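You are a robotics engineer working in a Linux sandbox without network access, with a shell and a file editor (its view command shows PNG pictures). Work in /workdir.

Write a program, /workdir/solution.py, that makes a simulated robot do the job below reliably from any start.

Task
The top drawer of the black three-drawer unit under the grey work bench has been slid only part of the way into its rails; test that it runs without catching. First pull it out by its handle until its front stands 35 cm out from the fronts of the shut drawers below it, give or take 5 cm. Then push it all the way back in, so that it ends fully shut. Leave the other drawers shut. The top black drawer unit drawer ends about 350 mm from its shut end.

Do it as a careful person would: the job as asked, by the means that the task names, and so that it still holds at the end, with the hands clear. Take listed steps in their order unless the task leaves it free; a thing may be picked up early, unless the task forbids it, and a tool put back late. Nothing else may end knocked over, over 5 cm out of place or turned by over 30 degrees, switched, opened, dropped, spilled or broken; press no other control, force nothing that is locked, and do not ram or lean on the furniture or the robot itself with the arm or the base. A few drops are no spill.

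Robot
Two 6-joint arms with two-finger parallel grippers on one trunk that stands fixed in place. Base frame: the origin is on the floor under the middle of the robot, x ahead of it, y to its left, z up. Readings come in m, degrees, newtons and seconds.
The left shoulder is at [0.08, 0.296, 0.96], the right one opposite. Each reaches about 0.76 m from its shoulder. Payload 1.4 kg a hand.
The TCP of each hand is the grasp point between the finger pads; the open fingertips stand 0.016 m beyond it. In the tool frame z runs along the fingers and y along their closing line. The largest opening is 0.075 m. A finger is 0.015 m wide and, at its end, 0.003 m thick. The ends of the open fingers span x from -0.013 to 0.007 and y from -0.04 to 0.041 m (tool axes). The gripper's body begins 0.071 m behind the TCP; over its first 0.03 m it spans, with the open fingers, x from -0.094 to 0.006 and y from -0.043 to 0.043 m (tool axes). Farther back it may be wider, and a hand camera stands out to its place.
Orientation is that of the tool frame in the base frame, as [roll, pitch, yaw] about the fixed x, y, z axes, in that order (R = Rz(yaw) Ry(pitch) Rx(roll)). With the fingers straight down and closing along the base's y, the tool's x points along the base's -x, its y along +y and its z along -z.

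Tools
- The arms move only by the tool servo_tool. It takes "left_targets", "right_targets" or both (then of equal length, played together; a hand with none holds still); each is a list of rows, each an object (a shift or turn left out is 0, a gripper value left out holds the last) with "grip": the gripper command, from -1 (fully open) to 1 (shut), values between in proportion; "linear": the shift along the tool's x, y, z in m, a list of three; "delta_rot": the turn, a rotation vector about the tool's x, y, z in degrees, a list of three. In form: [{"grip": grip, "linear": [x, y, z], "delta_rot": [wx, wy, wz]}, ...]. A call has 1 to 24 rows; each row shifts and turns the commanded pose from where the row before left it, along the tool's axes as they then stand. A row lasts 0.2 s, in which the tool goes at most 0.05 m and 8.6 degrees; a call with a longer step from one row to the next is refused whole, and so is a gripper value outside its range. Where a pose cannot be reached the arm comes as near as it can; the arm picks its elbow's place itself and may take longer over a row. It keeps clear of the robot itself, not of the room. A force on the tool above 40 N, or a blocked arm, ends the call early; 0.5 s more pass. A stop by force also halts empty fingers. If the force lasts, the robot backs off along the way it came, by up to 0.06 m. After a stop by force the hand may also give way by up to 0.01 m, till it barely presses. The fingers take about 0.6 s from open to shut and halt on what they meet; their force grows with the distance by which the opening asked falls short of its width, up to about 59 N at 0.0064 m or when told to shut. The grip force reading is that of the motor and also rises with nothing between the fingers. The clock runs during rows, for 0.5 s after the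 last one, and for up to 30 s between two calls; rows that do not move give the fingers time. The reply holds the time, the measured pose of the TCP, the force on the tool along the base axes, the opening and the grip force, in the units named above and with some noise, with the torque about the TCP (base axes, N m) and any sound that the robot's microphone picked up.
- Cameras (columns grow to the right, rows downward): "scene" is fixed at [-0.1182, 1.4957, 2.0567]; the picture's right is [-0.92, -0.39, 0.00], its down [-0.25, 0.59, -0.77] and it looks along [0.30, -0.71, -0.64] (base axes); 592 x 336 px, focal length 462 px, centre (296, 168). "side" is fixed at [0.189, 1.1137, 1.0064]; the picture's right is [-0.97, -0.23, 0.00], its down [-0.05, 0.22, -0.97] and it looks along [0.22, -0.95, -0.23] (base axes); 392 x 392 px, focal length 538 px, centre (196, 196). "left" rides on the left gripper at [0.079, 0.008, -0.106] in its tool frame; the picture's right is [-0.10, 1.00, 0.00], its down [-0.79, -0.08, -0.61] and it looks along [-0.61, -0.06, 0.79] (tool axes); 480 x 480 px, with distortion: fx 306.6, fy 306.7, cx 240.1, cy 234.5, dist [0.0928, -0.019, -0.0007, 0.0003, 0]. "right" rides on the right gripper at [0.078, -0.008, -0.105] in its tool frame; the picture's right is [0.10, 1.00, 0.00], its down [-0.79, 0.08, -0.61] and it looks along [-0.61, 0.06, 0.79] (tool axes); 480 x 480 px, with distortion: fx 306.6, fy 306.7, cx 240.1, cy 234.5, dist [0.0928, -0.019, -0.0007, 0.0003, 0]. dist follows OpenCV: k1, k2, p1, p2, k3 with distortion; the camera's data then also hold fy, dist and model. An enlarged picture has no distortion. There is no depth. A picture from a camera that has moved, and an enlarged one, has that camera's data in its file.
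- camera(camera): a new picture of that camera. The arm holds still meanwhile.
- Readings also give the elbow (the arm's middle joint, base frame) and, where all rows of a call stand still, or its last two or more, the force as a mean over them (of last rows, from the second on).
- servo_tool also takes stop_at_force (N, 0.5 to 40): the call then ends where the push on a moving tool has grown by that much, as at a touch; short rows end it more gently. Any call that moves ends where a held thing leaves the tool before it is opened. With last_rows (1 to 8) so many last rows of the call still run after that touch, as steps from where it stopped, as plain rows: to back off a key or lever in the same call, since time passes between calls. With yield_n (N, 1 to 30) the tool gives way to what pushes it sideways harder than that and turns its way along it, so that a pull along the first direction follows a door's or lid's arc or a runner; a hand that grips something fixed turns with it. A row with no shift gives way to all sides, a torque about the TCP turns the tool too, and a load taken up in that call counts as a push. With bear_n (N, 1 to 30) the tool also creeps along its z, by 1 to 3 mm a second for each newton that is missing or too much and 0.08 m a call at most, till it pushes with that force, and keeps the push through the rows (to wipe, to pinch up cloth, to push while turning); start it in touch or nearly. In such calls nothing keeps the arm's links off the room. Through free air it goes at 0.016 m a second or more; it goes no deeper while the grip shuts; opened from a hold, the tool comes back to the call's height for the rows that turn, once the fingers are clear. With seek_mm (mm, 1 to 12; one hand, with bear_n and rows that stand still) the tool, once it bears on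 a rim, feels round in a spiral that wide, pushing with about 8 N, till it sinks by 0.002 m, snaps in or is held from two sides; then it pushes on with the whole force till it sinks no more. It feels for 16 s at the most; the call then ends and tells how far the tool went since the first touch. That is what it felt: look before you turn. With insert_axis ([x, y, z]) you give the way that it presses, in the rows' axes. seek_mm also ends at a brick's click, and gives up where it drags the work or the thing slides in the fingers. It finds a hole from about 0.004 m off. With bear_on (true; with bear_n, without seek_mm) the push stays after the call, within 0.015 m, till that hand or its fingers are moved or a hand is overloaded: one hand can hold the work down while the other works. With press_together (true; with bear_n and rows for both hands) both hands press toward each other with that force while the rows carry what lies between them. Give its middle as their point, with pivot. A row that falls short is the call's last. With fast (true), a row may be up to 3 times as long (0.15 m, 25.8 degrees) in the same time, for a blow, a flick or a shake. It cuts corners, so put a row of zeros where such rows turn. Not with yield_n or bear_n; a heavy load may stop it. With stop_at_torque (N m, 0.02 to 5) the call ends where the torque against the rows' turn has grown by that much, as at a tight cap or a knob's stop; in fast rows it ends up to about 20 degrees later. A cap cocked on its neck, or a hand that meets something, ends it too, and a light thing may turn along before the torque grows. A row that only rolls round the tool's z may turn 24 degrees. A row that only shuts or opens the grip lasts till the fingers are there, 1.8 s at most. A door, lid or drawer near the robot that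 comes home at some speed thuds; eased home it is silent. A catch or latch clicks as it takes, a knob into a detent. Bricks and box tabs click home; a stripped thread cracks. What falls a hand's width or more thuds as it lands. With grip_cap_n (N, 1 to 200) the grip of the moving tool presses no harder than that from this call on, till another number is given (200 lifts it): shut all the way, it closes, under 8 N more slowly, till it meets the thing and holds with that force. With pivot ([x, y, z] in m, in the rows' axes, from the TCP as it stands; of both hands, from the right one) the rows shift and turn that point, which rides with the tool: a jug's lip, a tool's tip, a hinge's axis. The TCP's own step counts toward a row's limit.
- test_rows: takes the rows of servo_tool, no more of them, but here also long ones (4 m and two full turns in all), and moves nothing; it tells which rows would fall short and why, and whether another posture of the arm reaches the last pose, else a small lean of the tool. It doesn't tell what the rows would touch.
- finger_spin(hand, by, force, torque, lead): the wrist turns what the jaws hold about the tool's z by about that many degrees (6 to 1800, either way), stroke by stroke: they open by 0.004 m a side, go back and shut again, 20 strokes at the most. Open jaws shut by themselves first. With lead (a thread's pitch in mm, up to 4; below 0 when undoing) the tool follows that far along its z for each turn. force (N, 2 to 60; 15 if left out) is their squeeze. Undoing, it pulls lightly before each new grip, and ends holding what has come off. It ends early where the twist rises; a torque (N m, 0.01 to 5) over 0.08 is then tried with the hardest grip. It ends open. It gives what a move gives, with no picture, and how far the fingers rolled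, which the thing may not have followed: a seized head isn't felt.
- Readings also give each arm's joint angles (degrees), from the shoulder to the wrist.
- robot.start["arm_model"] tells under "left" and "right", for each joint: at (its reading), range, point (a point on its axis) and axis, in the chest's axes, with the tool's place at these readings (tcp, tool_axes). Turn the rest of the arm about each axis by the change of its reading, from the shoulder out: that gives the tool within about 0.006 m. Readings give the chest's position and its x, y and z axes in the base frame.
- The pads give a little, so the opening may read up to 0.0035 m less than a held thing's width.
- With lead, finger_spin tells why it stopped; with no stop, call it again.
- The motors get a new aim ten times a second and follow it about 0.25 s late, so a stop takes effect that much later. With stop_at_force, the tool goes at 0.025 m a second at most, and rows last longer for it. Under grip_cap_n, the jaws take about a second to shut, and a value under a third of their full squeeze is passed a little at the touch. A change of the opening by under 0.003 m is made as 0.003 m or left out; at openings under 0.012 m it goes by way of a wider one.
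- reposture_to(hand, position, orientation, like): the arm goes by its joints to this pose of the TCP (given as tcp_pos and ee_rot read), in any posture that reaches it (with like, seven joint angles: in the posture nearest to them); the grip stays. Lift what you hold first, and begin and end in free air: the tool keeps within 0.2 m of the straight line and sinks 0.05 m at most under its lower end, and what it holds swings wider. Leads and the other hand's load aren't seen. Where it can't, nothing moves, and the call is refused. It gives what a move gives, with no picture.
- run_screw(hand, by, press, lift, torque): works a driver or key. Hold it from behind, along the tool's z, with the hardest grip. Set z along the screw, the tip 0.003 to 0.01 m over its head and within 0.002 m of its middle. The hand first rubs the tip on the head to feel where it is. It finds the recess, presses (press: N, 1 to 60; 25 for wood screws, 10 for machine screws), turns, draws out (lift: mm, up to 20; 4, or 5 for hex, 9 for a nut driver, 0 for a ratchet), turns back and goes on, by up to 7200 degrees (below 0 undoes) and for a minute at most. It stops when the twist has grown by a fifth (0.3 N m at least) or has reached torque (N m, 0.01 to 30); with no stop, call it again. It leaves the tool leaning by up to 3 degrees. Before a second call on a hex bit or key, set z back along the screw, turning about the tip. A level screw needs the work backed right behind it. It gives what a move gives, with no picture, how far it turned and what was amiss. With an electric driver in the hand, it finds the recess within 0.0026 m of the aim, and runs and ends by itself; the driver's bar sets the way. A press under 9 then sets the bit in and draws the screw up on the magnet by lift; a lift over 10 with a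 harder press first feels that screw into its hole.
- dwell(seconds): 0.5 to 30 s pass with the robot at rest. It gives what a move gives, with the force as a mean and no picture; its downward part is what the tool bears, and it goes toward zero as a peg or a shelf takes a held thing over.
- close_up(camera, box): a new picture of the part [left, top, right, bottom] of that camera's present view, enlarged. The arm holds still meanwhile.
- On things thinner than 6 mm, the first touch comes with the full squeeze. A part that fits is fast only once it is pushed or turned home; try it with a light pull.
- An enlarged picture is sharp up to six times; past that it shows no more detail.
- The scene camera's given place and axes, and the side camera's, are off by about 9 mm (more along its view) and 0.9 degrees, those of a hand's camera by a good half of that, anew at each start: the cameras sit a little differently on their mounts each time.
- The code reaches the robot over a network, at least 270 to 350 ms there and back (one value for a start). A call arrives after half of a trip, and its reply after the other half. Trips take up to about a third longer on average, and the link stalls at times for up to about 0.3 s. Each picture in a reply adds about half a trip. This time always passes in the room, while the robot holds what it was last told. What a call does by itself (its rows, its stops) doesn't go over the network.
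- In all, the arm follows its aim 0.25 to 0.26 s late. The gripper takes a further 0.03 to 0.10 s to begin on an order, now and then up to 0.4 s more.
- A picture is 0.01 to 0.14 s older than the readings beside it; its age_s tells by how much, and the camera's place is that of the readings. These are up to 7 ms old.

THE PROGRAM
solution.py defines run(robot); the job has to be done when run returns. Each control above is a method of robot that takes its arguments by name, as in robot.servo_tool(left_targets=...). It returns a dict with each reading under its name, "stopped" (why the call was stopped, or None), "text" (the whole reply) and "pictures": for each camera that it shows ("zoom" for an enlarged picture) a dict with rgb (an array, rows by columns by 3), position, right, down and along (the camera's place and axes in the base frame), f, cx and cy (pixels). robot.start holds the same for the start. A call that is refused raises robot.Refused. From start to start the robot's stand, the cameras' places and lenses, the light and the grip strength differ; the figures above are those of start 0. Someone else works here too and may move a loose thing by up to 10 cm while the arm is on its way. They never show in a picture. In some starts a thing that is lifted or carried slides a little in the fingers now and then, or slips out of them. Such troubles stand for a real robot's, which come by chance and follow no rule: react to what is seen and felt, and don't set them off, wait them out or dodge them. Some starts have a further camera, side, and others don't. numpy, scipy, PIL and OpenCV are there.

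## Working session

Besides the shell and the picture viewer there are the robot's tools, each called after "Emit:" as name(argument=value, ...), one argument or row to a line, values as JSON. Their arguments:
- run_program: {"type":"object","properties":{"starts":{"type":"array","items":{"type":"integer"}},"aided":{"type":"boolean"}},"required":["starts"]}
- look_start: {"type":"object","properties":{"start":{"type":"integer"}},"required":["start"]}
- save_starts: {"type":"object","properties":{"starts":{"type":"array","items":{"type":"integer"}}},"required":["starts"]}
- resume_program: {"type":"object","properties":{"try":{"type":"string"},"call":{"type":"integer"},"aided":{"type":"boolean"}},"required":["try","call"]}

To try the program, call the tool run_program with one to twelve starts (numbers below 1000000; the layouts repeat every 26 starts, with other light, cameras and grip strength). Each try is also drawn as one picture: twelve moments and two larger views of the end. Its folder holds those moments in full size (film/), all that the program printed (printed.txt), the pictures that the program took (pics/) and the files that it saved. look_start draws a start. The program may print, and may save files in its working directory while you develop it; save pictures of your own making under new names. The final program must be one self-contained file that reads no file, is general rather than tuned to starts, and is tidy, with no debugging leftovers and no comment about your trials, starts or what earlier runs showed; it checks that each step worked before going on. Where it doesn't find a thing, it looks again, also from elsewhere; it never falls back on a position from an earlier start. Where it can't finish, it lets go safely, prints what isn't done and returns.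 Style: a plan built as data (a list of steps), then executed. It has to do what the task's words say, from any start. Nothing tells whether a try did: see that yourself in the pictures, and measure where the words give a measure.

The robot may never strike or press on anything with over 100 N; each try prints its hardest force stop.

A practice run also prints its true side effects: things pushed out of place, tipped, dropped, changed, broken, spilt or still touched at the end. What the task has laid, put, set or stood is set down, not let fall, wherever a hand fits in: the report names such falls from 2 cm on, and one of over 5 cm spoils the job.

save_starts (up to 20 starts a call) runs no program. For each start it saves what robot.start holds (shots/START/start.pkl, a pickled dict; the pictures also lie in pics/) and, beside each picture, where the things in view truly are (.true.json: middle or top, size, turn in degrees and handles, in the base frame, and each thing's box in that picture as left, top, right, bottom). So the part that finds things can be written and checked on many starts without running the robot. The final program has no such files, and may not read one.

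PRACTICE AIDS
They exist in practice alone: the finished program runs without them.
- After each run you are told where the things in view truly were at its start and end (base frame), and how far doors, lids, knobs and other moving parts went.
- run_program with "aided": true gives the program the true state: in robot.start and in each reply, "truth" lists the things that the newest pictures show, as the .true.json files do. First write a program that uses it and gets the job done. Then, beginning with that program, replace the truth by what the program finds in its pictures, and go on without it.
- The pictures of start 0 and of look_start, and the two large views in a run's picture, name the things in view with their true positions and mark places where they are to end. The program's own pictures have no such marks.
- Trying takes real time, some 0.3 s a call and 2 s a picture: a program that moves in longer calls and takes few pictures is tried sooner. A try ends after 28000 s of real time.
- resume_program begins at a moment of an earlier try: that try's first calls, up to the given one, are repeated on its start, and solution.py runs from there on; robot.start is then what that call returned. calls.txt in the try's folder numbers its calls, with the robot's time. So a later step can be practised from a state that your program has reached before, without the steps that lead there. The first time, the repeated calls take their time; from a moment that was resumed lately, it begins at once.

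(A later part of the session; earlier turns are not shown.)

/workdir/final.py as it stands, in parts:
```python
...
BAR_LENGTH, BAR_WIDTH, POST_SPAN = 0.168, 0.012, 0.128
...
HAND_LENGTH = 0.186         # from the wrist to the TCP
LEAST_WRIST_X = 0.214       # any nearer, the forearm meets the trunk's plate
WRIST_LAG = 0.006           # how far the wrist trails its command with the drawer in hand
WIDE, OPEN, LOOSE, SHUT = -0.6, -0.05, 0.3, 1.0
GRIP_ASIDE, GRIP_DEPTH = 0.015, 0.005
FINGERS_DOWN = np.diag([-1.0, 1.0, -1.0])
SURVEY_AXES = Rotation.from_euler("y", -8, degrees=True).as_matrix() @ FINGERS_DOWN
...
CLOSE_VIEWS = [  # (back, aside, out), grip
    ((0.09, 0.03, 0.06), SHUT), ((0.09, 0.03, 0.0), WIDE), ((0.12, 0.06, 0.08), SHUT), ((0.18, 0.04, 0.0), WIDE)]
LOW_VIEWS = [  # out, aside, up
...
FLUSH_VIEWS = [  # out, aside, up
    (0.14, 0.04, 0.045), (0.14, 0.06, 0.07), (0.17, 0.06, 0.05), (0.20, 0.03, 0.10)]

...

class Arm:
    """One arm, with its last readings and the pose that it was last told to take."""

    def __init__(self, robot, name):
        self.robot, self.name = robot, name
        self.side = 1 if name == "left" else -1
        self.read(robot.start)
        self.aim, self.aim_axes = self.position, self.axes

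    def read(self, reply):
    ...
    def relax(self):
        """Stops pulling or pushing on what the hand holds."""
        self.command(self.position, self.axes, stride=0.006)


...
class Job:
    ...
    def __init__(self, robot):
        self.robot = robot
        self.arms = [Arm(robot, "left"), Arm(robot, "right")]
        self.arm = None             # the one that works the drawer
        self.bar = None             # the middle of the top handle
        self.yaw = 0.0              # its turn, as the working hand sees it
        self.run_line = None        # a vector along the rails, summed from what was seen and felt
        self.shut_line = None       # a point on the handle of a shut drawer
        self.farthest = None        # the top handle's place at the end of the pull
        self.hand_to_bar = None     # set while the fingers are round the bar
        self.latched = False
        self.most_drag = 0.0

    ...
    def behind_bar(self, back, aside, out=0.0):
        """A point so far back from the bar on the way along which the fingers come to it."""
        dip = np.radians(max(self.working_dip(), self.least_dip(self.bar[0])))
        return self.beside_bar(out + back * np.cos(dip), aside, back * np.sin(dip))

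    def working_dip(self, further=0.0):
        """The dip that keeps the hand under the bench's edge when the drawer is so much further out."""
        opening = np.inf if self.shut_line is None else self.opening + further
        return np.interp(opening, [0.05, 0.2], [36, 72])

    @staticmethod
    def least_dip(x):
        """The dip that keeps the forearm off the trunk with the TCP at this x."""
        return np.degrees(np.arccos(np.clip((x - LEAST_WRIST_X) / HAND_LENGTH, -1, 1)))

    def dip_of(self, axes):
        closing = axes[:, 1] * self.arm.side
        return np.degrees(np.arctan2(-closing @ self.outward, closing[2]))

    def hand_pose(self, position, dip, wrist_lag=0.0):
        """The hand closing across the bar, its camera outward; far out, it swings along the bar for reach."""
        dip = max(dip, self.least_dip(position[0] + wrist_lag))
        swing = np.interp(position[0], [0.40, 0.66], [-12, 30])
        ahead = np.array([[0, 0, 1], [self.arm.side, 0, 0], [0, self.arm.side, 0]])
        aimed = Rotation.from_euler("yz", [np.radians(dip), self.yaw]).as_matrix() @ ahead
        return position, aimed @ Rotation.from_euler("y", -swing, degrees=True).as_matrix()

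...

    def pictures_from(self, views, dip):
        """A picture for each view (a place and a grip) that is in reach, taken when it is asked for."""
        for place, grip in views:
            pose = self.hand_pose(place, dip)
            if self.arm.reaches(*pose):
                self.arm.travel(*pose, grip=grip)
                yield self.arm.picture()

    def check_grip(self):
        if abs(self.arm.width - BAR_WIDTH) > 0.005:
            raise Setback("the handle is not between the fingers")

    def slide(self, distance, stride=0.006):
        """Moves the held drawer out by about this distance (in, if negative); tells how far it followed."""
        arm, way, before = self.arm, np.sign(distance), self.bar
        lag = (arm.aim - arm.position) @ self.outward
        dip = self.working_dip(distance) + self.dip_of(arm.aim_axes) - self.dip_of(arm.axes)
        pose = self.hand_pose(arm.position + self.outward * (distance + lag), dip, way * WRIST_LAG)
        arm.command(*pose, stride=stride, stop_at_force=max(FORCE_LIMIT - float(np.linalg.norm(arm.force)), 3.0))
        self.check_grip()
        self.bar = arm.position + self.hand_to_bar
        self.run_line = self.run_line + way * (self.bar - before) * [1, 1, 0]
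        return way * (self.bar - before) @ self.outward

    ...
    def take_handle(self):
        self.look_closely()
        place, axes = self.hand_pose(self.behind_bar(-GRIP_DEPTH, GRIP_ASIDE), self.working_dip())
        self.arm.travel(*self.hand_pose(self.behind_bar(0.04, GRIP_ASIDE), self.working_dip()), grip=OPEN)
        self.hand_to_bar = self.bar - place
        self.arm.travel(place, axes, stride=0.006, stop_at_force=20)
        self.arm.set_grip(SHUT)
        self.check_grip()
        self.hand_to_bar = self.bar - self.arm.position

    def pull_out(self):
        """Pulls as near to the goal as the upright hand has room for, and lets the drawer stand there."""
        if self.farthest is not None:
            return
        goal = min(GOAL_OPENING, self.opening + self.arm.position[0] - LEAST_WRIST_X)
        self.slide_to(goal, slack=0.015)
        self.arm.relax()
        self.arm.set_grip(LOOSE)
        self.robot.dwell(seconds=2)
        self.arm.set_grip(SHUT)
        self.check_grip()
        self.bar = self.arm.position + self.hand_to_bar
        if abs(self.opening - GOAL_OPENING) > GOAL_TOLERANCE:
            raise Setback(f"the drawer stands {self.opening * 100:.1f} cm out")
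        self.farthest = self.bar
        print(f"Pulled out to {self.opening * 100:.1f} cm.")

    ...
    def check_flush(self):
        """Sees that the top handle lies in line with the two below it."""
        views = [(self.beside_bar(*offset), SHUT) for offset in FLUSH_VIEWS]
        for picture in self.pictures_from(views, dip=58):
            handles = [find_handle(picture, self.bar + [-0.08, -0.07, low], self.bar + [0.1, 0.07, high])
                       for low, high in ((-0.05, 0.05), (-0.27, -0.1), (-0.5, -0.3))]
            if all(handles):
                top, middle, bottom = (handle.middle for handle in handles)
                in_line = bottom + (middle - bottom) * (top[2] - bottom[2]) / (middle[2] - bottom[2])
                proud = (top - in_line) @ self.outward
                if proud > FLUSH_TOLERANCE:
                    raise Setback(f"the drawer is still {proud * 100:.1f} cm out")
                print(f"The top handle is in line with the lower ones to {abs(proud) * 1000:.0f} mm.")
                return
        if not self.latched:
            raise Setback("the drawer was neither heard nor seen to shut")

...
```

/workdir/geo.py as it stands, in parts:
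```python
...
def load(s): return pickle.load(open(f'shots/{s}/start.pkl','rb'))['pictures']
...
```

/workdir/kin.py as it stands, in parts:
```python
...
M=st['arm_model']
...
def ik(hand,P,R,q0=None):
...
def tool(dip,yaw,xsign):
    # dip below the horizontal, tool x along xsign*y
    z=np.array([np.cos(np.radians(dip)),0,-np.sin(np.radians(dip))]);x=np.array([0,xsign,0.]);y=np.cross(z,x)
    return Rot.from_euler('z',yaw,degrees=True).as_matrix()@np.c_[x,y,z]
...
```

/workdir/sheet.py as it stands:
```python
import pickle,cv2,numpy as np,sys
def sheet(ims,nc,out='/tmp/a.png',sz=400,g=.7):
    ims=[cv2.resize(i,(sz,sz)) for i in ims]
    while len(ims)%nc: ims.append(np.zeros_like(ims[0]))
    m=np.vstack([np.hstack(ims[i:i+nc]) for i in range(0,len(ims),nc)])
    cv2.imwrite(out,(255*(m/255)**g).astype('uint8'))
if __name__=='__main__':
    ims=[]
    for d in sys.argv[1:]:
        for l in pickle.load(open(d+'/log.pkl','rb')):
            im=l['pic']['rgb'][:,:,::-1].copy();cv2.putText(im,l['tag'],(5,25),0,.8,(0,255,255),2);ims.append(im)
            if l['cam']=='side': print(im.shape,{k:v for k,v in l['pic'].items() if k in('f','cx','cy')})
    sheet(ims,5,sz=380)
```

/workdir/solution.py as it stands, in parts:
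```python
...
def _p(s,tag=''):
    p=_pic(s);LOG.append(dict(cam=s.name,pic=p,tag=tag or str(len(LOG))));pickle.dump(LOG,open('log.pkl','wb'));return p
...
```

```bash
cd /workdir && for s in 5 7 17; do echo == $s; sed -e 's/  */ /g' runs/011_start$s/trace.txt | cut -c1-215; done; python3 - <<'EOF'
import pickle,cv2,numpy as np
from sheet import sheet
ims=[]
for s in(5,7,17):
    for l in pickle.load(open(f'runs/011_start{s}/log.pkl','rb'))[2:]:
        im=l['pic']['rgb'][:,:,::-1].copy();cv2.putText(im,f"{s} {l['tag']}",(5,25),0,.8,(0,255,255),2);ims.append(im)
sheet(ims,6,sz=320)
EOF
```

```text
== 5
survey/travel 1.3 l [0.3428 0.1215 0.8563] err [ 3. 2. -4.] [-0.5 0.2 -0.1] dip 172 F [ 5.8 -2.2 -0.3] w 0.0 [ 30 21 0 108 44 93 30] 
survey/travel 2.9 r [ 0.3395 -0.1209 0.8562] err [-0. -1. -4.] [-0. 0.8 0.1] dip 90 F [ 3.8 2.6 -1. ] w 0.0 [ 31 21 0 108 45 94 30] 
 SEEN (array([ 0.3472, -0.0376, 0.5948]), 0.7, 0.66)
 SEEN (array([ 0.3745, -0.014 , 0.6043]), -2.9, 0.68)
rest/travel 7.1 l [0.3255 0.3303 0.9196] err [-2. 2. -4.] [0.3 0.4 0.3] dip -20 F [-1.2 -0.9 -2. ] w 0.0391 [ -5 10 0 107 63 91 -5] 
pictures_from/travel 11.2 r [ 0.2721 -0.0535 0.6905] err [-1. -0. 2.] [ 0.2 0.1 -0.7] dip 72 F [-0.1 -1.9 2.5] w 0.0 [ 63 52 0 108 22 111 -23] 
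 SEEN (array([ 0.3505, -0.0147, 0.6052]), -3.8, 0.76)
pictures_from/travel 14.2 r [ 0.2686 -0.0412 0.5674] err [4. 1. 4.] [ 0.2 -0.5 0.1] dip 74 F [ 0. -3. 4.4] w 0.0 [ 63 78 0 91 16 109 -21] 
 SEEN (array([ 0.5589, -0.0001, 0.2016]), -4.6, 0.74)
pictures_from/travel 17.4 r [ 0.2591 -0.0455 0.6825] err [ 3. -1. -5.] [-0.3 -0.4 0.3] dip 76 F [ 1.4 3. -3.6] w 0.0 [ 64 55 0 103 28 108 -20] 
 SEEN (array([ 0.3499, -0.0147, 0.603 ]), -3.9, 0.76)
take_handle/travel 19.7 r [ 0.3332 -0.0255 0.6482] err [-1. 3. 3.] [ 0.6 -0. -0.1] dip 72 F [-2.6 -5.6 5. ] w 0.0391 [ 57 67 0 87 28 111 -27] 
take_handle/travel 22.6 r [ 0.3503 -0.0309 0.5987] err [-1. 2. 3.] [ 0.4 -0. -0.1] dip 72 F [-3.6 -4.8 4. ] w 0.0391 [ 55 77 0 79 25 112 -29] 
_g/set_grip 24.1 r [ 0.349 -0.0297 0.5969] err [-2. 3. 1.] [ 0.5 0.6 -0. ] dip 73 F [-1.6 -0.1 1.8] w 0.0117 [ 55 78 0 78 26 111 -29] 
slide_to/slide 27.6 r [ 0.3184 -0.0268 0.5968] err [17. 2. -0.] [ 0.6 -2.3 0.5] dip 69 F [ 5.7 3.1 -0.2] w 0.0119 [ 59 75 0 86 20 114 -25] 
slide_to/slide 30.4 r [ 0.2742 -0.0256 0.5958] err [23. -1. -1.] [-0.2 -5. 0.4] dip 71 F [ 5.5 -0.3 0. ] w 0.0117 [ 64 74 0 90 20 111 -19] 
slide_to/slide 33.2 r [ 0.2319 -0.0251 0.5961] err [31. -2. 0.] [-0.9 -7.8 1.3] dip 84 F [ 4.9 0.6 -0.4] w 0.0119 [ 66 73 0 90 26 100 -20] 
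slide_to/slide 34.9 r [ 0.2151 -0.0252 0.5962] err [32. -1. 0.] [-0.7 -7.8 1.7] dip 90 F [ 4.6 -3.9 0.7] w 0.0119 [ 66 73 0 90 28 95 -21] 
pull_out/relax 37.0 r [ 0.2175 -0.0268 0.5969] err [ 2. -2. 1.] [-0.4 -0.6 0. ] dip 89 F [ 2.1 2.1 -0.5] w 0.0119 [ 66 73 0 90 29 95 -21] 
_g/set_grip 38.8 r [ 0.2163 -0.0267 0.5969] err [ 1. -2. 1.] [-0.4 -0.4 0.1] dip 89 F [ 1.3 2.3 -1.4] w 0.0257 [ 66 73 0 90 29 95 -21] 
_g/set_grip 43.0 r [ 0.2174 -0.0267 0.5967] err [ 2. -2. 1.] [-0.4 -0.8 0.2] dip 89 F [1.2 1.6 0.3] w 0.0119 [ 66 73 0 90 28 96 -21] 
slide_to/slide 46.0 r [ 0.2421 -0.0284 0.5973] err [-23. -1. 1.] [-0.3 5.8 0.7] dip 82 F [-4. 0.4 0.4] w 0.0119 [ 65 73 0 91 26 102 -20] 
slide_to/slide 48.8 r [ 0.2911 -0.0294 0.5972] err [-24. 1. -0.] [0. 6.2 0.1] dip 72 F [-4.9 1.7 1. ] w 0.0119 [ 62 74 0 88 22 111 -22] 
slide_to/slide 51.6 r [ 0.3415 -0.0308 0.5979] err [-23. 1. 1.] [0.2 5.7 0.2] dip 71 F [-5.3 -0.7 5.1] w 0.0117 [ 56 77 0 81 24 112 -28] 
slide_to/slide 54.6 r [ 0.397 -0.0316 0.5985] err [-18. 1. 1.] [ 0.1 4. -0.8] dip 62 F [-7.9 -2.3 7. ] w 0.0119 [ 52 79 0 79 16 119 -33] 
slide_to/slide 57.4 r [ 0.4561 -0.0341 0.6006] err [-9. -1. 2.] [ 0.2 1.6 -1.7] dip 48 F [-4.5 1. 2.9] w 0.0119 [ 48 79 0 85 -11 124 -44] 
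slide_to/slide 60.3 r [ 0.5092 -0.0383 0.6016] err [-6. -3. 1.] [ 1.1 0.3 -2.6] dip 35 F [-8.2 -2.4 7.9] w 0.0119 [ 44 85 0 86 -38 123 -57] 
push_shut/slide 62.6 r [ 0.5187 -0.0386 0.6026] err [-6. 0. 1.] [ 1. -0.2 -2.3] dip 35 F [-7.2 -1.9 4.6] w 0.0117 [ 42 85 0 86 -39 120 -59] 
push_shut/slide 64.9 r [ 0.5299 -0.039 0.6032] err [-5. 0. 1.] [ 0.8 0. -2.3] dip 36 F [-5.5 -2. 4.2] w 0.0119 [ 41 85 0 85 -39 117 -60] 
push_shut/slide 67.2 r [ 0.5453 -0.0383 0.6039] err [0. 1. 1.] [ 1.8 0.2 -1.2] dip 36 F [-1.7 -1.1 1.1] w 0.0117 [ 39 86 0 83 -40 113 -62] {'heard': 'click'}
push_shut/slide 69.5 r [ 0.5479 -0.0397 0.6036] err [-7. -1. -0.] [ 1. 0.6 -2.3] dip 36 F [-10.2 -2.6 6. ] w 0.0119 [ 38 86 0 83 -40 113 -62] 
push_shut/relax 70.8 r [ 0.5476 -0.0394 0.6039] err [-0. 0. 0.] [-0.1 -0. -0.3] dip 36 F [-0.5 1.8 0.7] w 0.0119 [ 39 86 0 83 -40 113 -62] 
let_go/relax 72.0 r [ 0.5474 -0.0392 0.6039] err [-0. 0. 0.] [0. 0. 0.] dip 36 F [-1.6 -0.1 0.1] w 0.0119 [ 39 86 0 83 -40 113 -62] 
_g/set_grip 73.8 r [ 0.5473 -0.0392 0.6043] err [-0. 0. 0.] [0.1 0. 0. ] dip 36 F [-0.4 -0.2 0.4] w 0.0398 [ 39 86 0 83 -40 113 -62] 
let_go/travel 76.0 r [ 0.467 -0.0381 0.6569] err [ 0. -1. -6.] [-0.3 0.5 0.2] dip 37 F [ 3.2 2. -5.1] w 0.0398 [ 49 72 0 97 -26 131 -51] 
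pictures_from/travel 78.1 r [ 0.4041 -0.064 0.6555] err [-2. -5. -5.] [-1. -0. -0.1] dip 57 F [-0.8 -2.6 -0.2] w 0.0 [ 50 66 0 93 10 123 -36] 
 SEEN (array([ 0.5479, -0.0175, 0.6144]), -7.2, 0.62)
 SEEN (array([ 0.5606, -0.0074, 0.4469]), -4.5, 0.71)
 SEEN (array([0.5772, 0.0103, 0.2108]), -3.4, 0.68)
rest/travel 82.6 r [ 0.3288 -0.3246 0.9208] err [-3. 0. -4.] [-0.1 0.6 0.5] dip 135 F [-3. 1.7 -3.1] w 0.0391 [ -5 10 0 107 63 90 -5] 
== 7
survey/travel 1.9 l [0.3395 0.1208 0.8578] err [-0. 1. -2.] [ 0.1 0.7 -0.2] dip 62 F [ 4.4 -2.4 1.1] w 0.0 [ 31 21 0 108 45 94 30] 
survey/travel 3.3 r [ 0.3428 -0.1193 0.8607] err [3. 1. 1.] [ 0.5 -0. -0.1] dip -165 F [4.2 2.1 0.4] w 0.0 [ 31 20 0 107 45 94 30] 
 SEEN (array([0.4153, 0.0027, 0.6065]), 1.4, 0.7)
 SEEN (array([ 0.4064, -0.0039, 0.5716]), 0.3, 0.76)
rest/travel 7.3 l [0.3274 0.3284 0.9179] err [-3. -1. -4.] [ 0.1 0.8 -0.1] dip -90 F [ 2.1 0.1 -1.6] w 0.0389 [ -5 11 0 107 62 90 -5] 
pictures_from/travel 11.3 r [ 0.3185 -0.035 0.6769] err [-2. -2. 3.] [ 0.2 0.4 -0.4] dip 72 F [-1.3 -1.9 1. ] w 0.0 [ 58 59 0 97 25 111 -30] 
 SEEN (array([0.4254, 0.0061, 0.5903]), 1.7, 0.77)
pictures_from/travel 14.2 r [ 0.3436 -0.0186 0.5521] err [0. 4. 5.] [ 0.6 0.1 -0.1] dip 72 F [ 1. 2.7 -2.3] w 0.0 [ 57 85 0 74 20 112 -33] 
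 SEEN (array([ 0.6213, -0.0166, 0.1868]), 1.0, 0.73)
pictures_from/travel 17.1 r [ 0.3359 -0.0315 0.6658] err [-1. -2. -5.] [ 0.3 0.7 -0. ] dip 72 F [ 2.1 1.9 -4.2] w 0.0 [ 57 62 0 92 25 112 -33] 
 SEEN (array([0.4239, 0.0081, 0.5914]), 1.4, 0.75)
take_handle/travel 19.4 r [ 0.4128 -0.0031 0.6376] err [0. 2. 3.] [ 0.3 -0.5 -0.1] dip 70 F [ 1.4 3.9 -2.2] w 0.0389 [ 51 76 0 68 30 112 -39] 
take_handle/travel 22.4 r [ 0.4252 -0.0078 0.5895] err [-0. 1. 6.] [-0.3 -0.4 0. ] dip 71 F [-3.1 -3.1 2.8] w 0.0389 [ 49 85 0 62 27 109 -43] 
_g/set_grip 23.7 r [ 0.4204 -0.0086 0.5861] err [-5. 0. 3.] [ 0.3 0.6 -1.4] dip 72 F [-2.8 -1.8 3.5] w 0.011 [ 49 85 0 62 27 108 -41] 
slide_to/slide 27.0 r [ 0.395 -0.0074 0.5875] err [20. 2. 1.] [ 1.9 -2.6 -0.4] dip 69 F [ 5.8 -0.5 0.6] w 0.011 [ 53 83 0 69 24 113 -37] 
slide_to/slide 29.8 r [ 0.3467 -0.0085 0.5886] err [21. -1. 1.] [ 0.6 -4.8 -0.8] dip 70 F [6.6 0.7 0.2] w 0.011 [ 58 80 0 76 23 113 -31] 
slide_to/slide 32.6 r [ 0.2959 -0.0093 0.5892] err [20. -0. 1.] [ 0.6 -5.3 -0.7] dip 72 F [ 6. 2.3 -0.3] w 0.011 [ 63 76 0 84 21 112 -25] 
slide_to/slide 34.6 r [ 0.2678 -0.0101 0.5899] err [21. -0. 1.] [ 0.2 -5.2 -0.8] dip 73 F [5.6 1.9 0.5] w 0.011 [ 66 76 0 87 22 110 -22] 
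pull_out/relax 36.2 r [ 0.2697 -0.0098 0.5898] err [ 2. 0. -0.] [ 0.2 -0.5 -0.1] dip 72 F [1.3 3.3 0.5] w 0.011 [ 66 76 0 87 21 111 -22] 
_g/set_grip 37.8 r [ 0.2686 -0.0119 0.5903] err [ 1. -2. 0.] [-0.4 -0.3 -0. ] dip 72 F [ 0.2 -0.4 -1.4] w 0.026 [ 66 76 0 87 22 111 -22] 
_g/set_grip 41.9 r [ 0.2693 -0.0122 0.5897] err [ 2. -2. -0.] [-0.2 -0.6 -0.1] dip 72 F [0.6 2.1 0.1] w 0.011 [ 66 75 0 88 21 111 -22] 
slide_to/slide 44.8 r [ 0.3018 -0.0126 0.5886] err [-16. -1. -1.] [-0.2 1.9 -1.2] dip 74 F [-5.5 -0.4 3. ] w 0.0108 [ 61 77 0 82 24 109 -27] 
slide_to/slide 47.6 r [ 0.3463 -0.0121 0.5877] err [-22. -0. -1.] [ 0.1 4.3 -1.2] dip 74 F [-7. -1.7 3.4] w 0.0108 [ 56 80 0 74 27 109 -32] 
slide_to/slide 50.3 r [ 0.3925 -0.0116 0.5863] err [-25. -0. -1.] [-0.1 4.7 -1.5] dip 72 F [-6.6 -0.4 3.6] w 0.011 [ 52 82 0 69 25 109 -38] 
slide_to/slide 53.1 r [ 0.4475 -0.0105 0.5813] err [-20. 0. -5.] [ 0.1 3. -1.8] dip 64 F [-2. 4.4 -0.1] w 0.0108 [ 47 82 0 73 8 109 -45] 
slide_to/slide 56.0 r [ 0.4995 -0.008 0.5746] err [-18. 2. -7.] [ 0.3 3.7 -1.3] dip 54 F [-3.6 1.3 2.1] w 0.0106 [ 43 85 0 76 -14 108 -55] 
slide_to/slide 58.7 r [ 0.5551 -0.0041 0.5684] err [-13. 3. -6.] [ 0.1 2.9 -0.4] dip 40 F [-9.8 -5.8 10.9] w 0.0103 [ 39 94 0 70 -35 105 -66] 
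slide_to/slide 60.4 r [ 0.5789 -0.0023 0.5676] err [-6. 1. -1.] [ 0.3 1.9 -1. ] dip 35 F [-8.3 -2.5 8. ] w 0.0103 [ 37 98 0 64 -38 103 -69] 
push_shut/slide 62.7 r [ 0.5887 -0.0014 0.5667] err [-6. 1. -1.] [ 0.2 0.9 -1. ] dip 35 F [-8.2 -3.1 5.9] w 0.0103 [ 36 100 0 61 -37 100 -70] 
push_shut/slide 64.9 r [ 0.5984 -0.0006 0.5655] err [-6. 0. -1.] [ 0.3 0.7 -1. ] dip 36 F [-10.5 -5.3 8.8] w 0.0103 [ 35 100 0 58 -35 98 -70] 
push_shut/slide 67.1 r [0.6103 0.0003 0.5652] err [-4. 1. -0.] [ 0.1 0.7 -1.3] dip 36 F [-7.6 -3.2 6. ] w 0.0103 [ 34 102 0 53 -32 95 -71] 
push_shut/slide 69.3 r [0.6214 0.0003 0.5651] err [-3. -0. -0.] [ 0.3 1. -1. ] dip 36 F [-4.7 -1.5 4.2] w 0.0103 [ 32 104 0 49 -30 92 -71] 
push_shut/slide 71.5 r [0.632 0.0005 0.566 ] err [-3. -0. 1.] [ 0.2 1.2 -1. ] dip 36 F [-2.1 -0.2 2.5] w 0.0103 [ 31 106 0 44 -28 90 -72] 
push_shut/slide 73.3 r [0.634 0.0012 0.5656] err [-11. 0. -0.] [-0.2 1.3 -1.9] dip 36 F [-3.8 -2.1 3.7] w 0.0103 [ 31 107 0 43 -28 89 -72] {'heard': 'click', 'stopped in row 5 (right hand)': "the force on the tool c
push_shut/relax 74.3 r [0.6339 0.0013 0.5656] err [-0. 0. 0.] [0. 0. 0.] dip 36 F [-4.3 -2. 2.7] w 0.0103 [ 31 107 0 43 -28 89 -72] 
let_go/relax 75.3 r [0.6339 0.0013 0.5656] err [0. 0. 0.] [0. 0. 0.] dip 36 F [-4.3 -1.5 3.5] w 0.0103 [ 31 107 0 43 -28 89 -72] 
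_g/set_grip 77.0 r [0.6284 0.0008 0.558 ] err [-6. -0. -8.] [-0.6 1.3 0.1] dip 37 F [-7.4 -2.9 3.8] w 0.0394 [ 31 107 0 43 -27 89 -72] 
let_go/travel 79.2 r [ 0.5522 -0.0028 0.6172] err [-1. -2. -7.] [-0.4 0.8 0.7] dip 37 F [ 3.8 2.9 -5. ] w 0.0394 [ 40 84 0 80 -36 109 -67] 
pictures_from/travel 81.1 r [ 0.4958 -0.0317 0.6142] err [-4. -8. -9.] [-1.2 0.9 -0.2] dip 58 F [-1.9 -2.4 0.2] w 0.0 [ 41 76 0 82 -4 108 -55] 
 SEEN None
 SEEN (array([0.615 , 0.0029, 0.4072]), -0.7, 0.73)
 SEEN None
pictures_from/travel 83.5 r [ 0.5009 -0.0403 0.642 ] err [-2. -3. -8.] [-0.8 0.5 -0.2] dip 58 F [ 2.7 2.8 -3. ] w 0.0 [ 40 70 0 88 -6 106 -57] 
 SEEN (array([0.6279, 0.0137, 0.5729]), 0.5, 0.56)
 SEEN (array([ 0.6144, -0.0015, 0.4061]), -1.0, 0.75)
 SEEN None
pictures_from/travel 86.0 r [ 0.4763 -0.0416 0.6355] err [6. 2. 7.] [ 0.8 -0.4 0.7] dip 57 F [0.8 0.5 3.1] w 0.0 [ 42 70 0 90 -7 110 -54] 
 SEEN (array([0.628 , 0.0137, 0.5749]), 1.7, 0.53)
 SEEN (array([ 0.6152, -0.0009, 0.4066]), -0.5, 0.74)
 SEEN (array([ 0.6075, -0.0134, 0.1676]), -1.2, 0.71)
rest/travel 90.7 r [ 0.3247 -0.331 0.9113] err [ 0. 1. -2.] [-0.5 0.9 0.7] dip 79 F [-4.6 -0.6 -2.6] w 0.0389 [ -6 12 0 107 62 90 -6] 
== 17
survey/travel 1.6 l [0.3381 0.1217 0.8574] err [-2. 2. -3.] [-0.1 0.9 -0. ] dip 173 F [ 3.1 -2.2 0.5] w 0.0 [ 31 21 0 108 45 94 30] 
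survey/travel 3.6 r [ 0.3383 -0.1189 0.8574] err [-2. 1. -3.] [0.1 0.6 0.1] dip 131 F [ 3. 1.5 -1. ] w 0.0 [ 31 21 0 108 45 94 31] 
 SEEN (array([ 0.4546, -0.0428, 0.6007]), -0.5, 0.75)
 SEEN (array([ 0.4622, -0.0048, 0.6148]), -1.5, 0.77)
rest/travel 7.7 l [0.33 0.3296 0.9205] err [-2. 1. -2.] [0.2 0.2 0.2] dip -34 F [ 1.7 -0.7 -0.8] w 0.0389 [ -5 10 0 107 62 90 -5] 
pictures_from/travel 11.4 r [ 0.3709 -0.0539 0.6982] err [-1. -1. 2.] [ 0.4 0.2 -0.4] dip 72 F [-3.5 -5.9 4. ] w 0.0 [ 50 57 0 93 27 111 -36] 
 SEEN (array([ 0.4483, -0.0103, 0.6034]), -1.5, 0.77)
pictures_from/travel 14.2 r [ 0.3637 -0.0375 0.5641] err [0. 1. 3.] [0.5 0.5 0.2] dip 72 F [-3. -4.2 4. ] w 0.0 [ 53 83 0 76 21 111 -34] 
 SEEN (array([0.6467, 0.0178, 0.1957]), -2.4, 0.71)
pictures_from/travel 17.2 r [ 0.3579 -0.0394 0.6797] err [-1. 0. -6.] [-0.2 0.4 0.1] dip 71 F [ 3. 3.6 -3.2] w 0.0 [ 54 62 0 89 29 112 -33] 
 SEEN (array([ 0.4471, -0.0103, 0.6006]), -2.2, 0.77)
take_handle/travel 19.3 r [ 0.4368 -0.0247 0.6496] err [2. 0. 5.] [ 0.1 -0.8 -0. ] dip 71 F [-6.6 -6.2 4.6] w 0.0389 [ 46 72 0 73 26 109 -42] 
take_handle/travel 22.4 r [ 0.4477 -0.0231 0.5976] err [2. 3. 7.] [ 0.1 -0.9 -0.1] dip 72 F [-1.3 -0.6 3. ] w 0.0389 [ 45 82 0 66 23 106 -44] 
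_g/set_grip 23.6 r [ 0.4517 -0.0234 0.5982] err [6. 2. 7.] [ 0. -1.2 0.7] dip 71 F [-1.4 -2.4 3.2] w 0.0118 [ 44 82 0 65 23 106 -45] 
slide_to/slide 27.0 r [ 0.4139 -0.02 0.5977] err [18. 2. -0.] [ 1.6 -2.1 1.9] dip 71 F [ 2.8 -3.9 0.8] w 0.0118 [ 49 82 0 66 28 111 -39] 
slide_to/slide 29.8 r [ 0.3639 -0.0185 0.5968] err [18. -0. -1.] [ 0.5 -2.8 1.3] dip 71 F [ 7.2 3. -1.9] w 0.0118 [ 54 79 0 76 25 112 -33] 
slide_to/slide 32.6 r [ 0.3149 -0.0177 0.5959] err [19. -1. -1.] [-0.2 -3. 1. ] dip 72 F [ 6.3 0.7 -0.1] w 0.0118 [ 60 76 0 83 23 112 -26] 
slide_to/slide 34.0 r [ 0.299 -0.0174 0.5961] err [17. -1. 0.] [-0.3 -3.1 0.9] dip 72 F [ 6.8 2.7 -0.2] w 0.0118 [ 62 75 0 85 23 112 -24] 
pull_out/relax 35.4 r [ 0.3006 -0.0191 0.5959] err [ 2. -2. -0.] [-0.3 -0.4 0.1] dip 72 F [ 1.3 -0.7 0.7] w 0.0118 [ 62 76 0 85 23 112 -24] 
_g/set_grip 37.1 r [ 0.3008 -0.0186 0.5963] err [ 2. -1. 0.] [-0.2 -0.4 -0. ] dip 72 F [ 0. -0.7 0.6] w 0.0258 [ 62 76 0 85 23 112 -24] 
_g/set_grip 41.1 r [ 0.3005 -0.0186 0.5962] err [ 2. -1. 0.] [-0.2 -0.3 0.1] dip 72 F [ 1.1 -0.8 -0.1] w 0.0118 [ 62 76 0 85 23 112 -24] 
slide_to/slide 43.9 r [ 0.3316 -0.0211 0.5961] err [-17. -1. -0.] [-1. 2.7 0.6] dip 75 F [-6. -2.3 2.4] w 0.0118 [ 57 78 0 77 28 110 -29] 
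slide_to/slide 46.7 r [ 0.3745 -0.0226 0.5964] err [-24. 1. 0.] [-0.6 5.1 0.8] dip 74 F [-7.9 -2.8 5. ] w 0.0118 [ 52 81 0 70 31 110 -34] 
slide_to/slide 49.5 r [ 0.4305 -0.0239 0.5984] err [-18. 1. 2.] [-1.9 2.8 0.2] dip 70 F [-2.5 6.1 1.9] w 0.0118 [ 47 80 0 71 20 109 -42] 
slide_to/slide 52.3 r [ 0.4836 -0.026 0.6005] err [-15. 0. 2.] [-2.3 2.4 -0.1] dip 64 F [-2.4 2. 3.4] w 0.0118 [ 42 79 0 73 8 106 -50] 
slide_to/slide 55.1 r [ 0.5389 -0.0292 0.6036] err [-10. -1. 3.] [-1.8 2.1 -1. ] dip 52 F [-5.2 -1.4 6.3] w 0.0118 [ 38 81 0 77 -15 105 -59] 
slide_to/slide 58.0 r [ 0.5957 -0.0323 0.6069] err [-3. -1. 3.] [-1.1 0.8 -1.5] dip 37 F [-8.4 -3.5 6.2] w 0.0118 [ 33 88 0 74 -36 101 -69] 
slide_to/slide 59.2 r [ 0.6024 -0.0331 0.6072] err [-6. -0. 0.] [-0.9 0.9 -1.5] dip 36 F [-9.4 -3.8 10. ] w 0.0118 [ 32 89 0 73 -38 99 -70] 
push_shut/slide 61.5 r [ 0.6119 -0.0337 0.6078] err [-6. -0. 1.] [-1. 0.8 -1.4] dip 36 F [-7.9 -1.7 6.1] w 0.0118 [ 31 90 0 71 -37 96 -71] 
push_shut/slide 63.7 r [ 0.624 -0.0343 0.6081] err [-4. -0. 0.] [-0.7 0.6 -1. ] dip 36 F [-7.9 -3.3 6.4] w 0.0118 [ 30 91 0 68 -36 93 -72] 
push_shut/slide 65.9 r [ 0.6323 -0.0347 0.6082] err [-6. 0. 0.] [-1.1 0.5 -1.3] dip 36 F [-6.8 -1.5 6.2] w 0.0118 [ 29 92 0 65 -35 91 -72] 
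push_shut/slide 68.1 r [ 0.6429 -0.0355 0.609 ] err [-5. -0. 1.] [-0.7 0.3 -0.7] dip 36 F [-4.6 -0.7 3.8] w 0.0118 [ 28 94 0 62 -34 88 -73] 
push_shut/slide 70.3 r [ 0.6529 -0.035 0.6093] err [-5. 1. 0.] [-0.8 0.3 -0.5] dip 36 F [-8.1 -2.8 4.7] w 0.0118 [ 27 95 0 58 -32 85 -74] {'heard': 'click'}
push_shut/slide 72.2 r [ 0.654 -0.034 0.6093] err [-14. 2. 0.] [-1.4 1.8 -1.4] dip 37 F [-2.7 -0.9 1.8] w 0.0118 [ 27 95 0 57 -29 86 -73] {'stopped in row 5 (right hand)': "the force on the tool changed by as much a
push_shut/relax 73.2 r [ 0.654 -0.034 0.6093] err [0. 0. 0.] [-0. -0. 0.1] dip 37 F [-3.2 -1.4 1.5] w 0.0118 [ 27 95 0 57 -29 86 -73] 
let_go/relax 74.2 r [ 0.654 -0.034 0.6093] err [0. 0. 0.] [0. 0. 0.] dip 37 F [-3.4 -0.5 2.6] w 0.0118 [ 27 95 0 57 -29 86 -73] 
_g/set_grip 76.0 r [ 0.654 -0.0339 0.6093] err [0. 0. 0.] [0. 0. 0.1] dip 37 F [-2.6 -1.3 1.7] w 0.0398 [ 27 95 0 57 -29 86 -73] 
let_go/travel 78.3 r [ 0.5703 -0.0367 0.6584] err [ -3. -6. -10.] [-0.5 0.8 0.8] dip 38 F [ 1. 0.1 -1.6] w 0.0398 [ 35 75 0 89 -36 104 -68] 
pictures_from/travel 80.3 r [ 0.5068 -0.0578 0.655 ] err [ -4. -7. -11.] [-0.6 1.1 0.7] dip 58 F [-0.5 -0.8 -2.1] w 0.0 [ 38 67 0 89 -5 106 -56] 
 SEEN (array([ 0.6462, -0.0143, 0.6168]), -3.9, 0.62)
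 SEEN (array([ 0.6576, -0.0039, 0.4483]), -1.4, 0.75)
 SEEN (array([0.6703, 0.014 , 0.2098]), -0.3, 0.72)
rest/travel 84.8 r [ 0.3346 -0.3257 0.9251] err [ 1. -3. -6.] [0.1 1. 0.9] dip 1 F [-1.6 -0.2 -3.4] w 0.0389 [ -4 12 0 104 65 91 -4] 
```

View /tmp/a.png

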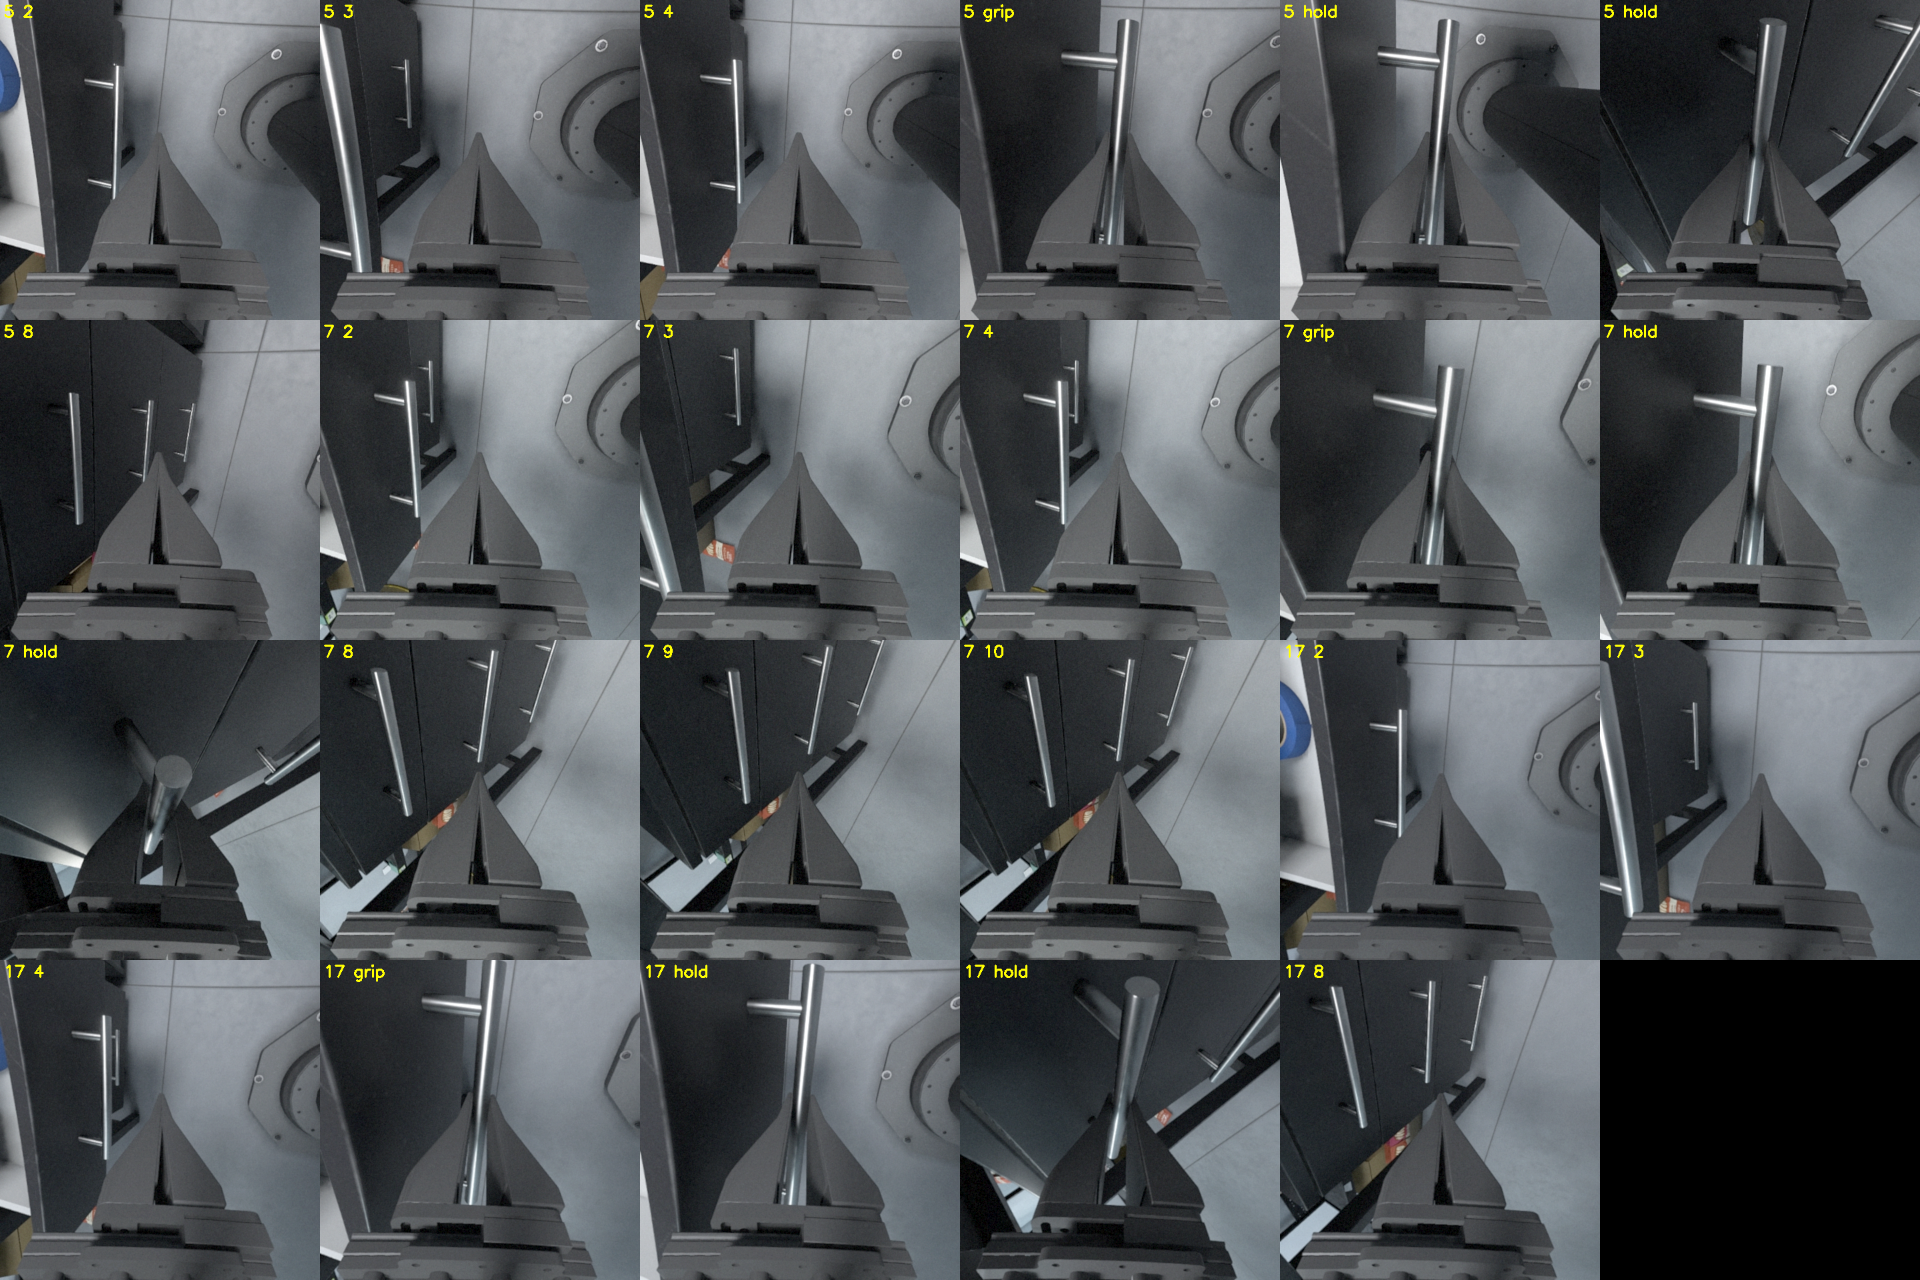

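```bash
cd /workdir && python3 - <<'EOF'
import kin,numpy as np
from scipy.spatial.transform import Rotation as Rot
print(kin.M['left']['range'])
for dip in(30,36,42):
  for y in(0.01,0.05,0.10):
    o=[]
    for sw in(-20,-12,-5,0,10,20,30,40):
        R=kin.tool(dip,0,1)@Rot.from_euler('y',-sw,degrees=True).as_matrix();lo,hi=.48,.76
        for k in range(7):
            m=(lo+hi)/2;q,e=kin.ik('left',np.array([m,y,.598]),R,[35,95,0,50,-20,110,-60])
            if e<.5 and q[3]>30: lo=m
            else: hi=m
        o.append(f'{lo:.3f}')
    print(dip,y,*o)
EOF
```

```text
[[-148.0, 173.0], [-88.0, 118.0], [0.0, 0.0], [2.0, 175.0], [-88.0, 88.0], [2.0, 178.0], [-118.0, 118.0]]
30 0.01 0.519 0.568 0.600 0.618 0.648 0.668 0.677 0.679
30 0.05 0.568 0.607 0.633 0.648 0.672 0.690 0.697 0.694
30 0.1 0.611 0.642 0.664 0.677 0.699 0.710 0.714 0.710
36 0.01 0.511 0.563 0.596 0.616 0.646 0.666 0.677 0.679
36 0.05 0.561 0.603 0.629 0.646 0.670 0.688 0.694 0.694
36 0.1 0.607 0.640 0.662 0.675 0.697 0.708 0.712 0.708
42 0.01 0.500 0.554 0.587 0.609 0.640 0.659 0.670 0.675
42 0.05 0.552 0.594 0.622 0.637 0.664 0.681 0.690 0.690
42 0.1 0.598 0.631 0.655 0.668 0.688 0.701 0.708 0.703
```

```bash
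cd /workdir && python3 - <<'EOF'
s=open('final.py').read()
def rep(a,b):
    global s
    assert s.count(a)==1,(s.count(a),a)
    s=s.replace(a,b)
rep('''LEAST_WRIST_X = 0.214       # any nearer, the forearm meets the trunk's plate
''','')
rep('''GRIP_ASIDE, GRIP_DEPTH = 0.015, 0.005
''','''GRIP_ASIDE, GRIP_DEPTH = 0.027, 0.003
LOOK_SWING = -12            # brings both posts of a handle into the hand camera's view
''')
rep("((0.09, 0.03, 0.06), SHUT), ((0.09, 0.03, 0.0), WIDE), ((0.12, 0.06, 0.08), SHUT)","((0.08, 0.025, 0.07), SHUT), ((0.09, 0.03, 0.0), WIDE), ((0.13, 0.01, 0.04), SHUT)")
rep("(0.14, 0.04, 0.045), (0.14, 0.06, 0.07), (0.17, 0.06, 0.05), (0.20, 0.03, 0.10)]","(0.14, 0.03, 0.055), (0.15, 0.06, 0.08), (0.17, 0.01, 0.05), (0.20, 0.04, 0.10)]")
rep('''class Arm:
''','''def least_wrist_x(swing):
    """With the wrist any nearer than this, the forearm would meet the plate on the trunk."""
    return np.interp(swing, [-15, 0, 30], [0.212, 0.222, 0.241])


def least_dip(x, swing):
    """The dip that keeps the wrist that far out with the TCP at this x."""
    return np.degrees(np.arccos(np.clip((x - least_wrist_x(swing)) / HAND_LENGTH, -1, 1)))


class Arm:
''')
rep('''    @staticmethod
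    def least_dip(x):
        """The dip that keeps the forearm off the trunk with the TCP at this x."""
        return np.degrees(np.arccos(np.clip((x - LEAST_WRIST_X) / HAND_LENGTH, -1, 1)))
''','''    def working_swing(self):
        """The hand's lean along the bar: more of it reaches further out, less of it nearer to the trunk."""
        return LOOK_SWING if self.shut_line is None else np.interp(self.shut_line[0], [0.56, 0.65], [-14, 30])
''')
rep("self.least_dip(self.bar[0])))","least_dip(self.bar[0], self.working_swing())))")
rep('''    def hand_pose(self, position, dip, wrist_lag=0.0):
        """The hand closing across the bar, its camera outward; far out, it swings along the bar for reach."""
        dip = max(dip, self.least_dip(position[0] + wrist_lag))
        swing = np.interp(position[0], [0.40, 0.66], [-12, 30])
''','''    def hand_pose(self, position, dip, swing=None, wrist_lag=0.0):
        """The hand closing across the bar, with its camera outward and at least this dip."""
        swing = self.working_swing() if swing is None else swing
        dip = max(dip, least_dip(position[0] + wrist_lag, swing))
''')
rep("def pictures_from(self, views, dip):","def pictures_from(self, views, dip, swing=LOOK_SWING):")
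rep("pose = self.hand_pose(place, dip)\n","pose = self.hand_pose(place, dip, swing)\n")
rep("dip, way * WRIST_LAG)","dip, wrist_lag=way * WRIST_LAG)")
rep("self.arm.position[0] - LEAST_WRIST_X)","self.arm.position[0] - least_wrist_x(self.working_swing()))")
rep('''                self.arm.relax()
                return
''','''                return
''')
rep("self.pictures_from(views, dip=58)","self.pictures_from(views, dip=58, swing=LOOK_SWING / 2)")
rep('''        if abs(self.arm.width - BAR_WIDTH) > 0.005:
''','''        """Where the bar was missed or lost, the next grip goes deeper."""
        if abs(self.arm.width - BAR_WIDTH) > 0.005:
            self.grip_depth = min(self.grip_depth + 0.005, 0.013)
''')
rep("self.behind_bar(-GRIP_DEPTH, GRIP_ASIDE)","self.behind_bar(-self.grip_depth, GRIP_ASIDE)")
rep('''        self.latched = False
        self.most_drag''','''        self.grip_depth = GRIP_DEPTH
        self.latched = False
        self.most_drag''')
open('final.py','w').write(s)
EOF
cat > snaps.txt <<'EOF'
_sg=Arm.set_grip
def _z(s,tag):
    st=s.robot.start['pictures']
    if 'side' not in st: return
    p=st['side'];d=s.position+[0,0,.01]-p['position'];z=d@p['along'];half=int(p['f']*.075/z)
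    u=p['cx']+p['f']*(d@p['right'])/z;v=p['cy']+p['f']*(d@p['down'])/z
    H,W=p['rgb'].shape[:2];u=np.clip(u,half,W-half);v=np.clip(v,half,H-half)
    q=s.robot.close_up(camera='side',box=[int(u-half),int(v-half),int(u+half),int(v+half)])['pictures']['zoom']
    LOG.append(dict(cam='side',pic=q,tag=tag))
def _g(s,g):
    if g==LOOSE: _z(s,'zout');_p(s,'out')
    if g==OPEN: _z(s,'zhome');_p(s,'home')
    _sg(s,g)
Arm.set_grip=_g
EOF
cat final.py dbg.txt snaps.txt > solution.py
cat > summ.py <<'EOF'
import sys,re,numpy as np
np.set_printoptions(precision=0,suppress=True,linewidth=200)
def vec(t): return np.array(t.split(),float)
for d in sys.argv[1:]:
    T=open(d+'/trace.txt').read().splitlines();R=[];sc=[];extra=set()
    for l in T:
        if 'SEEN' in l: sc.append('--' if 'None' in l else l.split()[-1].strip(')')[1:]);continue
        b=re.findall(r'\[([^\]]*)\]',l)
        R.append(dict(who=l.split()[0],arm=l.split()[2],p=vec(b[0]),err=vec(b[1]),F=vec(b[3]),q=vec(b[4]),w=float(re.search(r' w (\S+)',l)[1]),dip=int(re.search(r'dip (\S+)',l)[1]),l=l))
        if '{' in l:
            for k,v in eval(l[l.index('{'):]).items():
                if not(k.startswith('stopped in') and 'push_shut/slide' in l): extra.add(l.split()[0]+':'+(v if k=='heard' else k))
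    i=[k for k,r in enumerate(R) if 'set_grip' in r['who']]
    if not i: print(d,'no grip');continue
    g=R[i[0]];sl=[r for r in R if r['who'].endswith('/slide')];far=min(sl,key=lambda r:r['p'][0])
    print(d.split('start')[-1].rjust(5),g['arm'],'x%.3f y%.3f z%.3f'%tuple(g['p']),'cen %3.0f'%((g['p']-R[i[0]-1]['p'])[0]*1000),'w',g['w'],min(r['w'] for r in sl),'dip',far['dip'],'Ffar %2.0f'%np.linalg.norm(far['F']),'Fmax %2.0f'%max(np.linalg.norm(r['F']) for r in sl[:-1]),'drift',(sl[-1]['p']-g['p'])[1:]*1000,'elb',min(r['q'][3] for r in R),' '.join(sc),sorted(extra))
EOF
```

```text
(no output)
```

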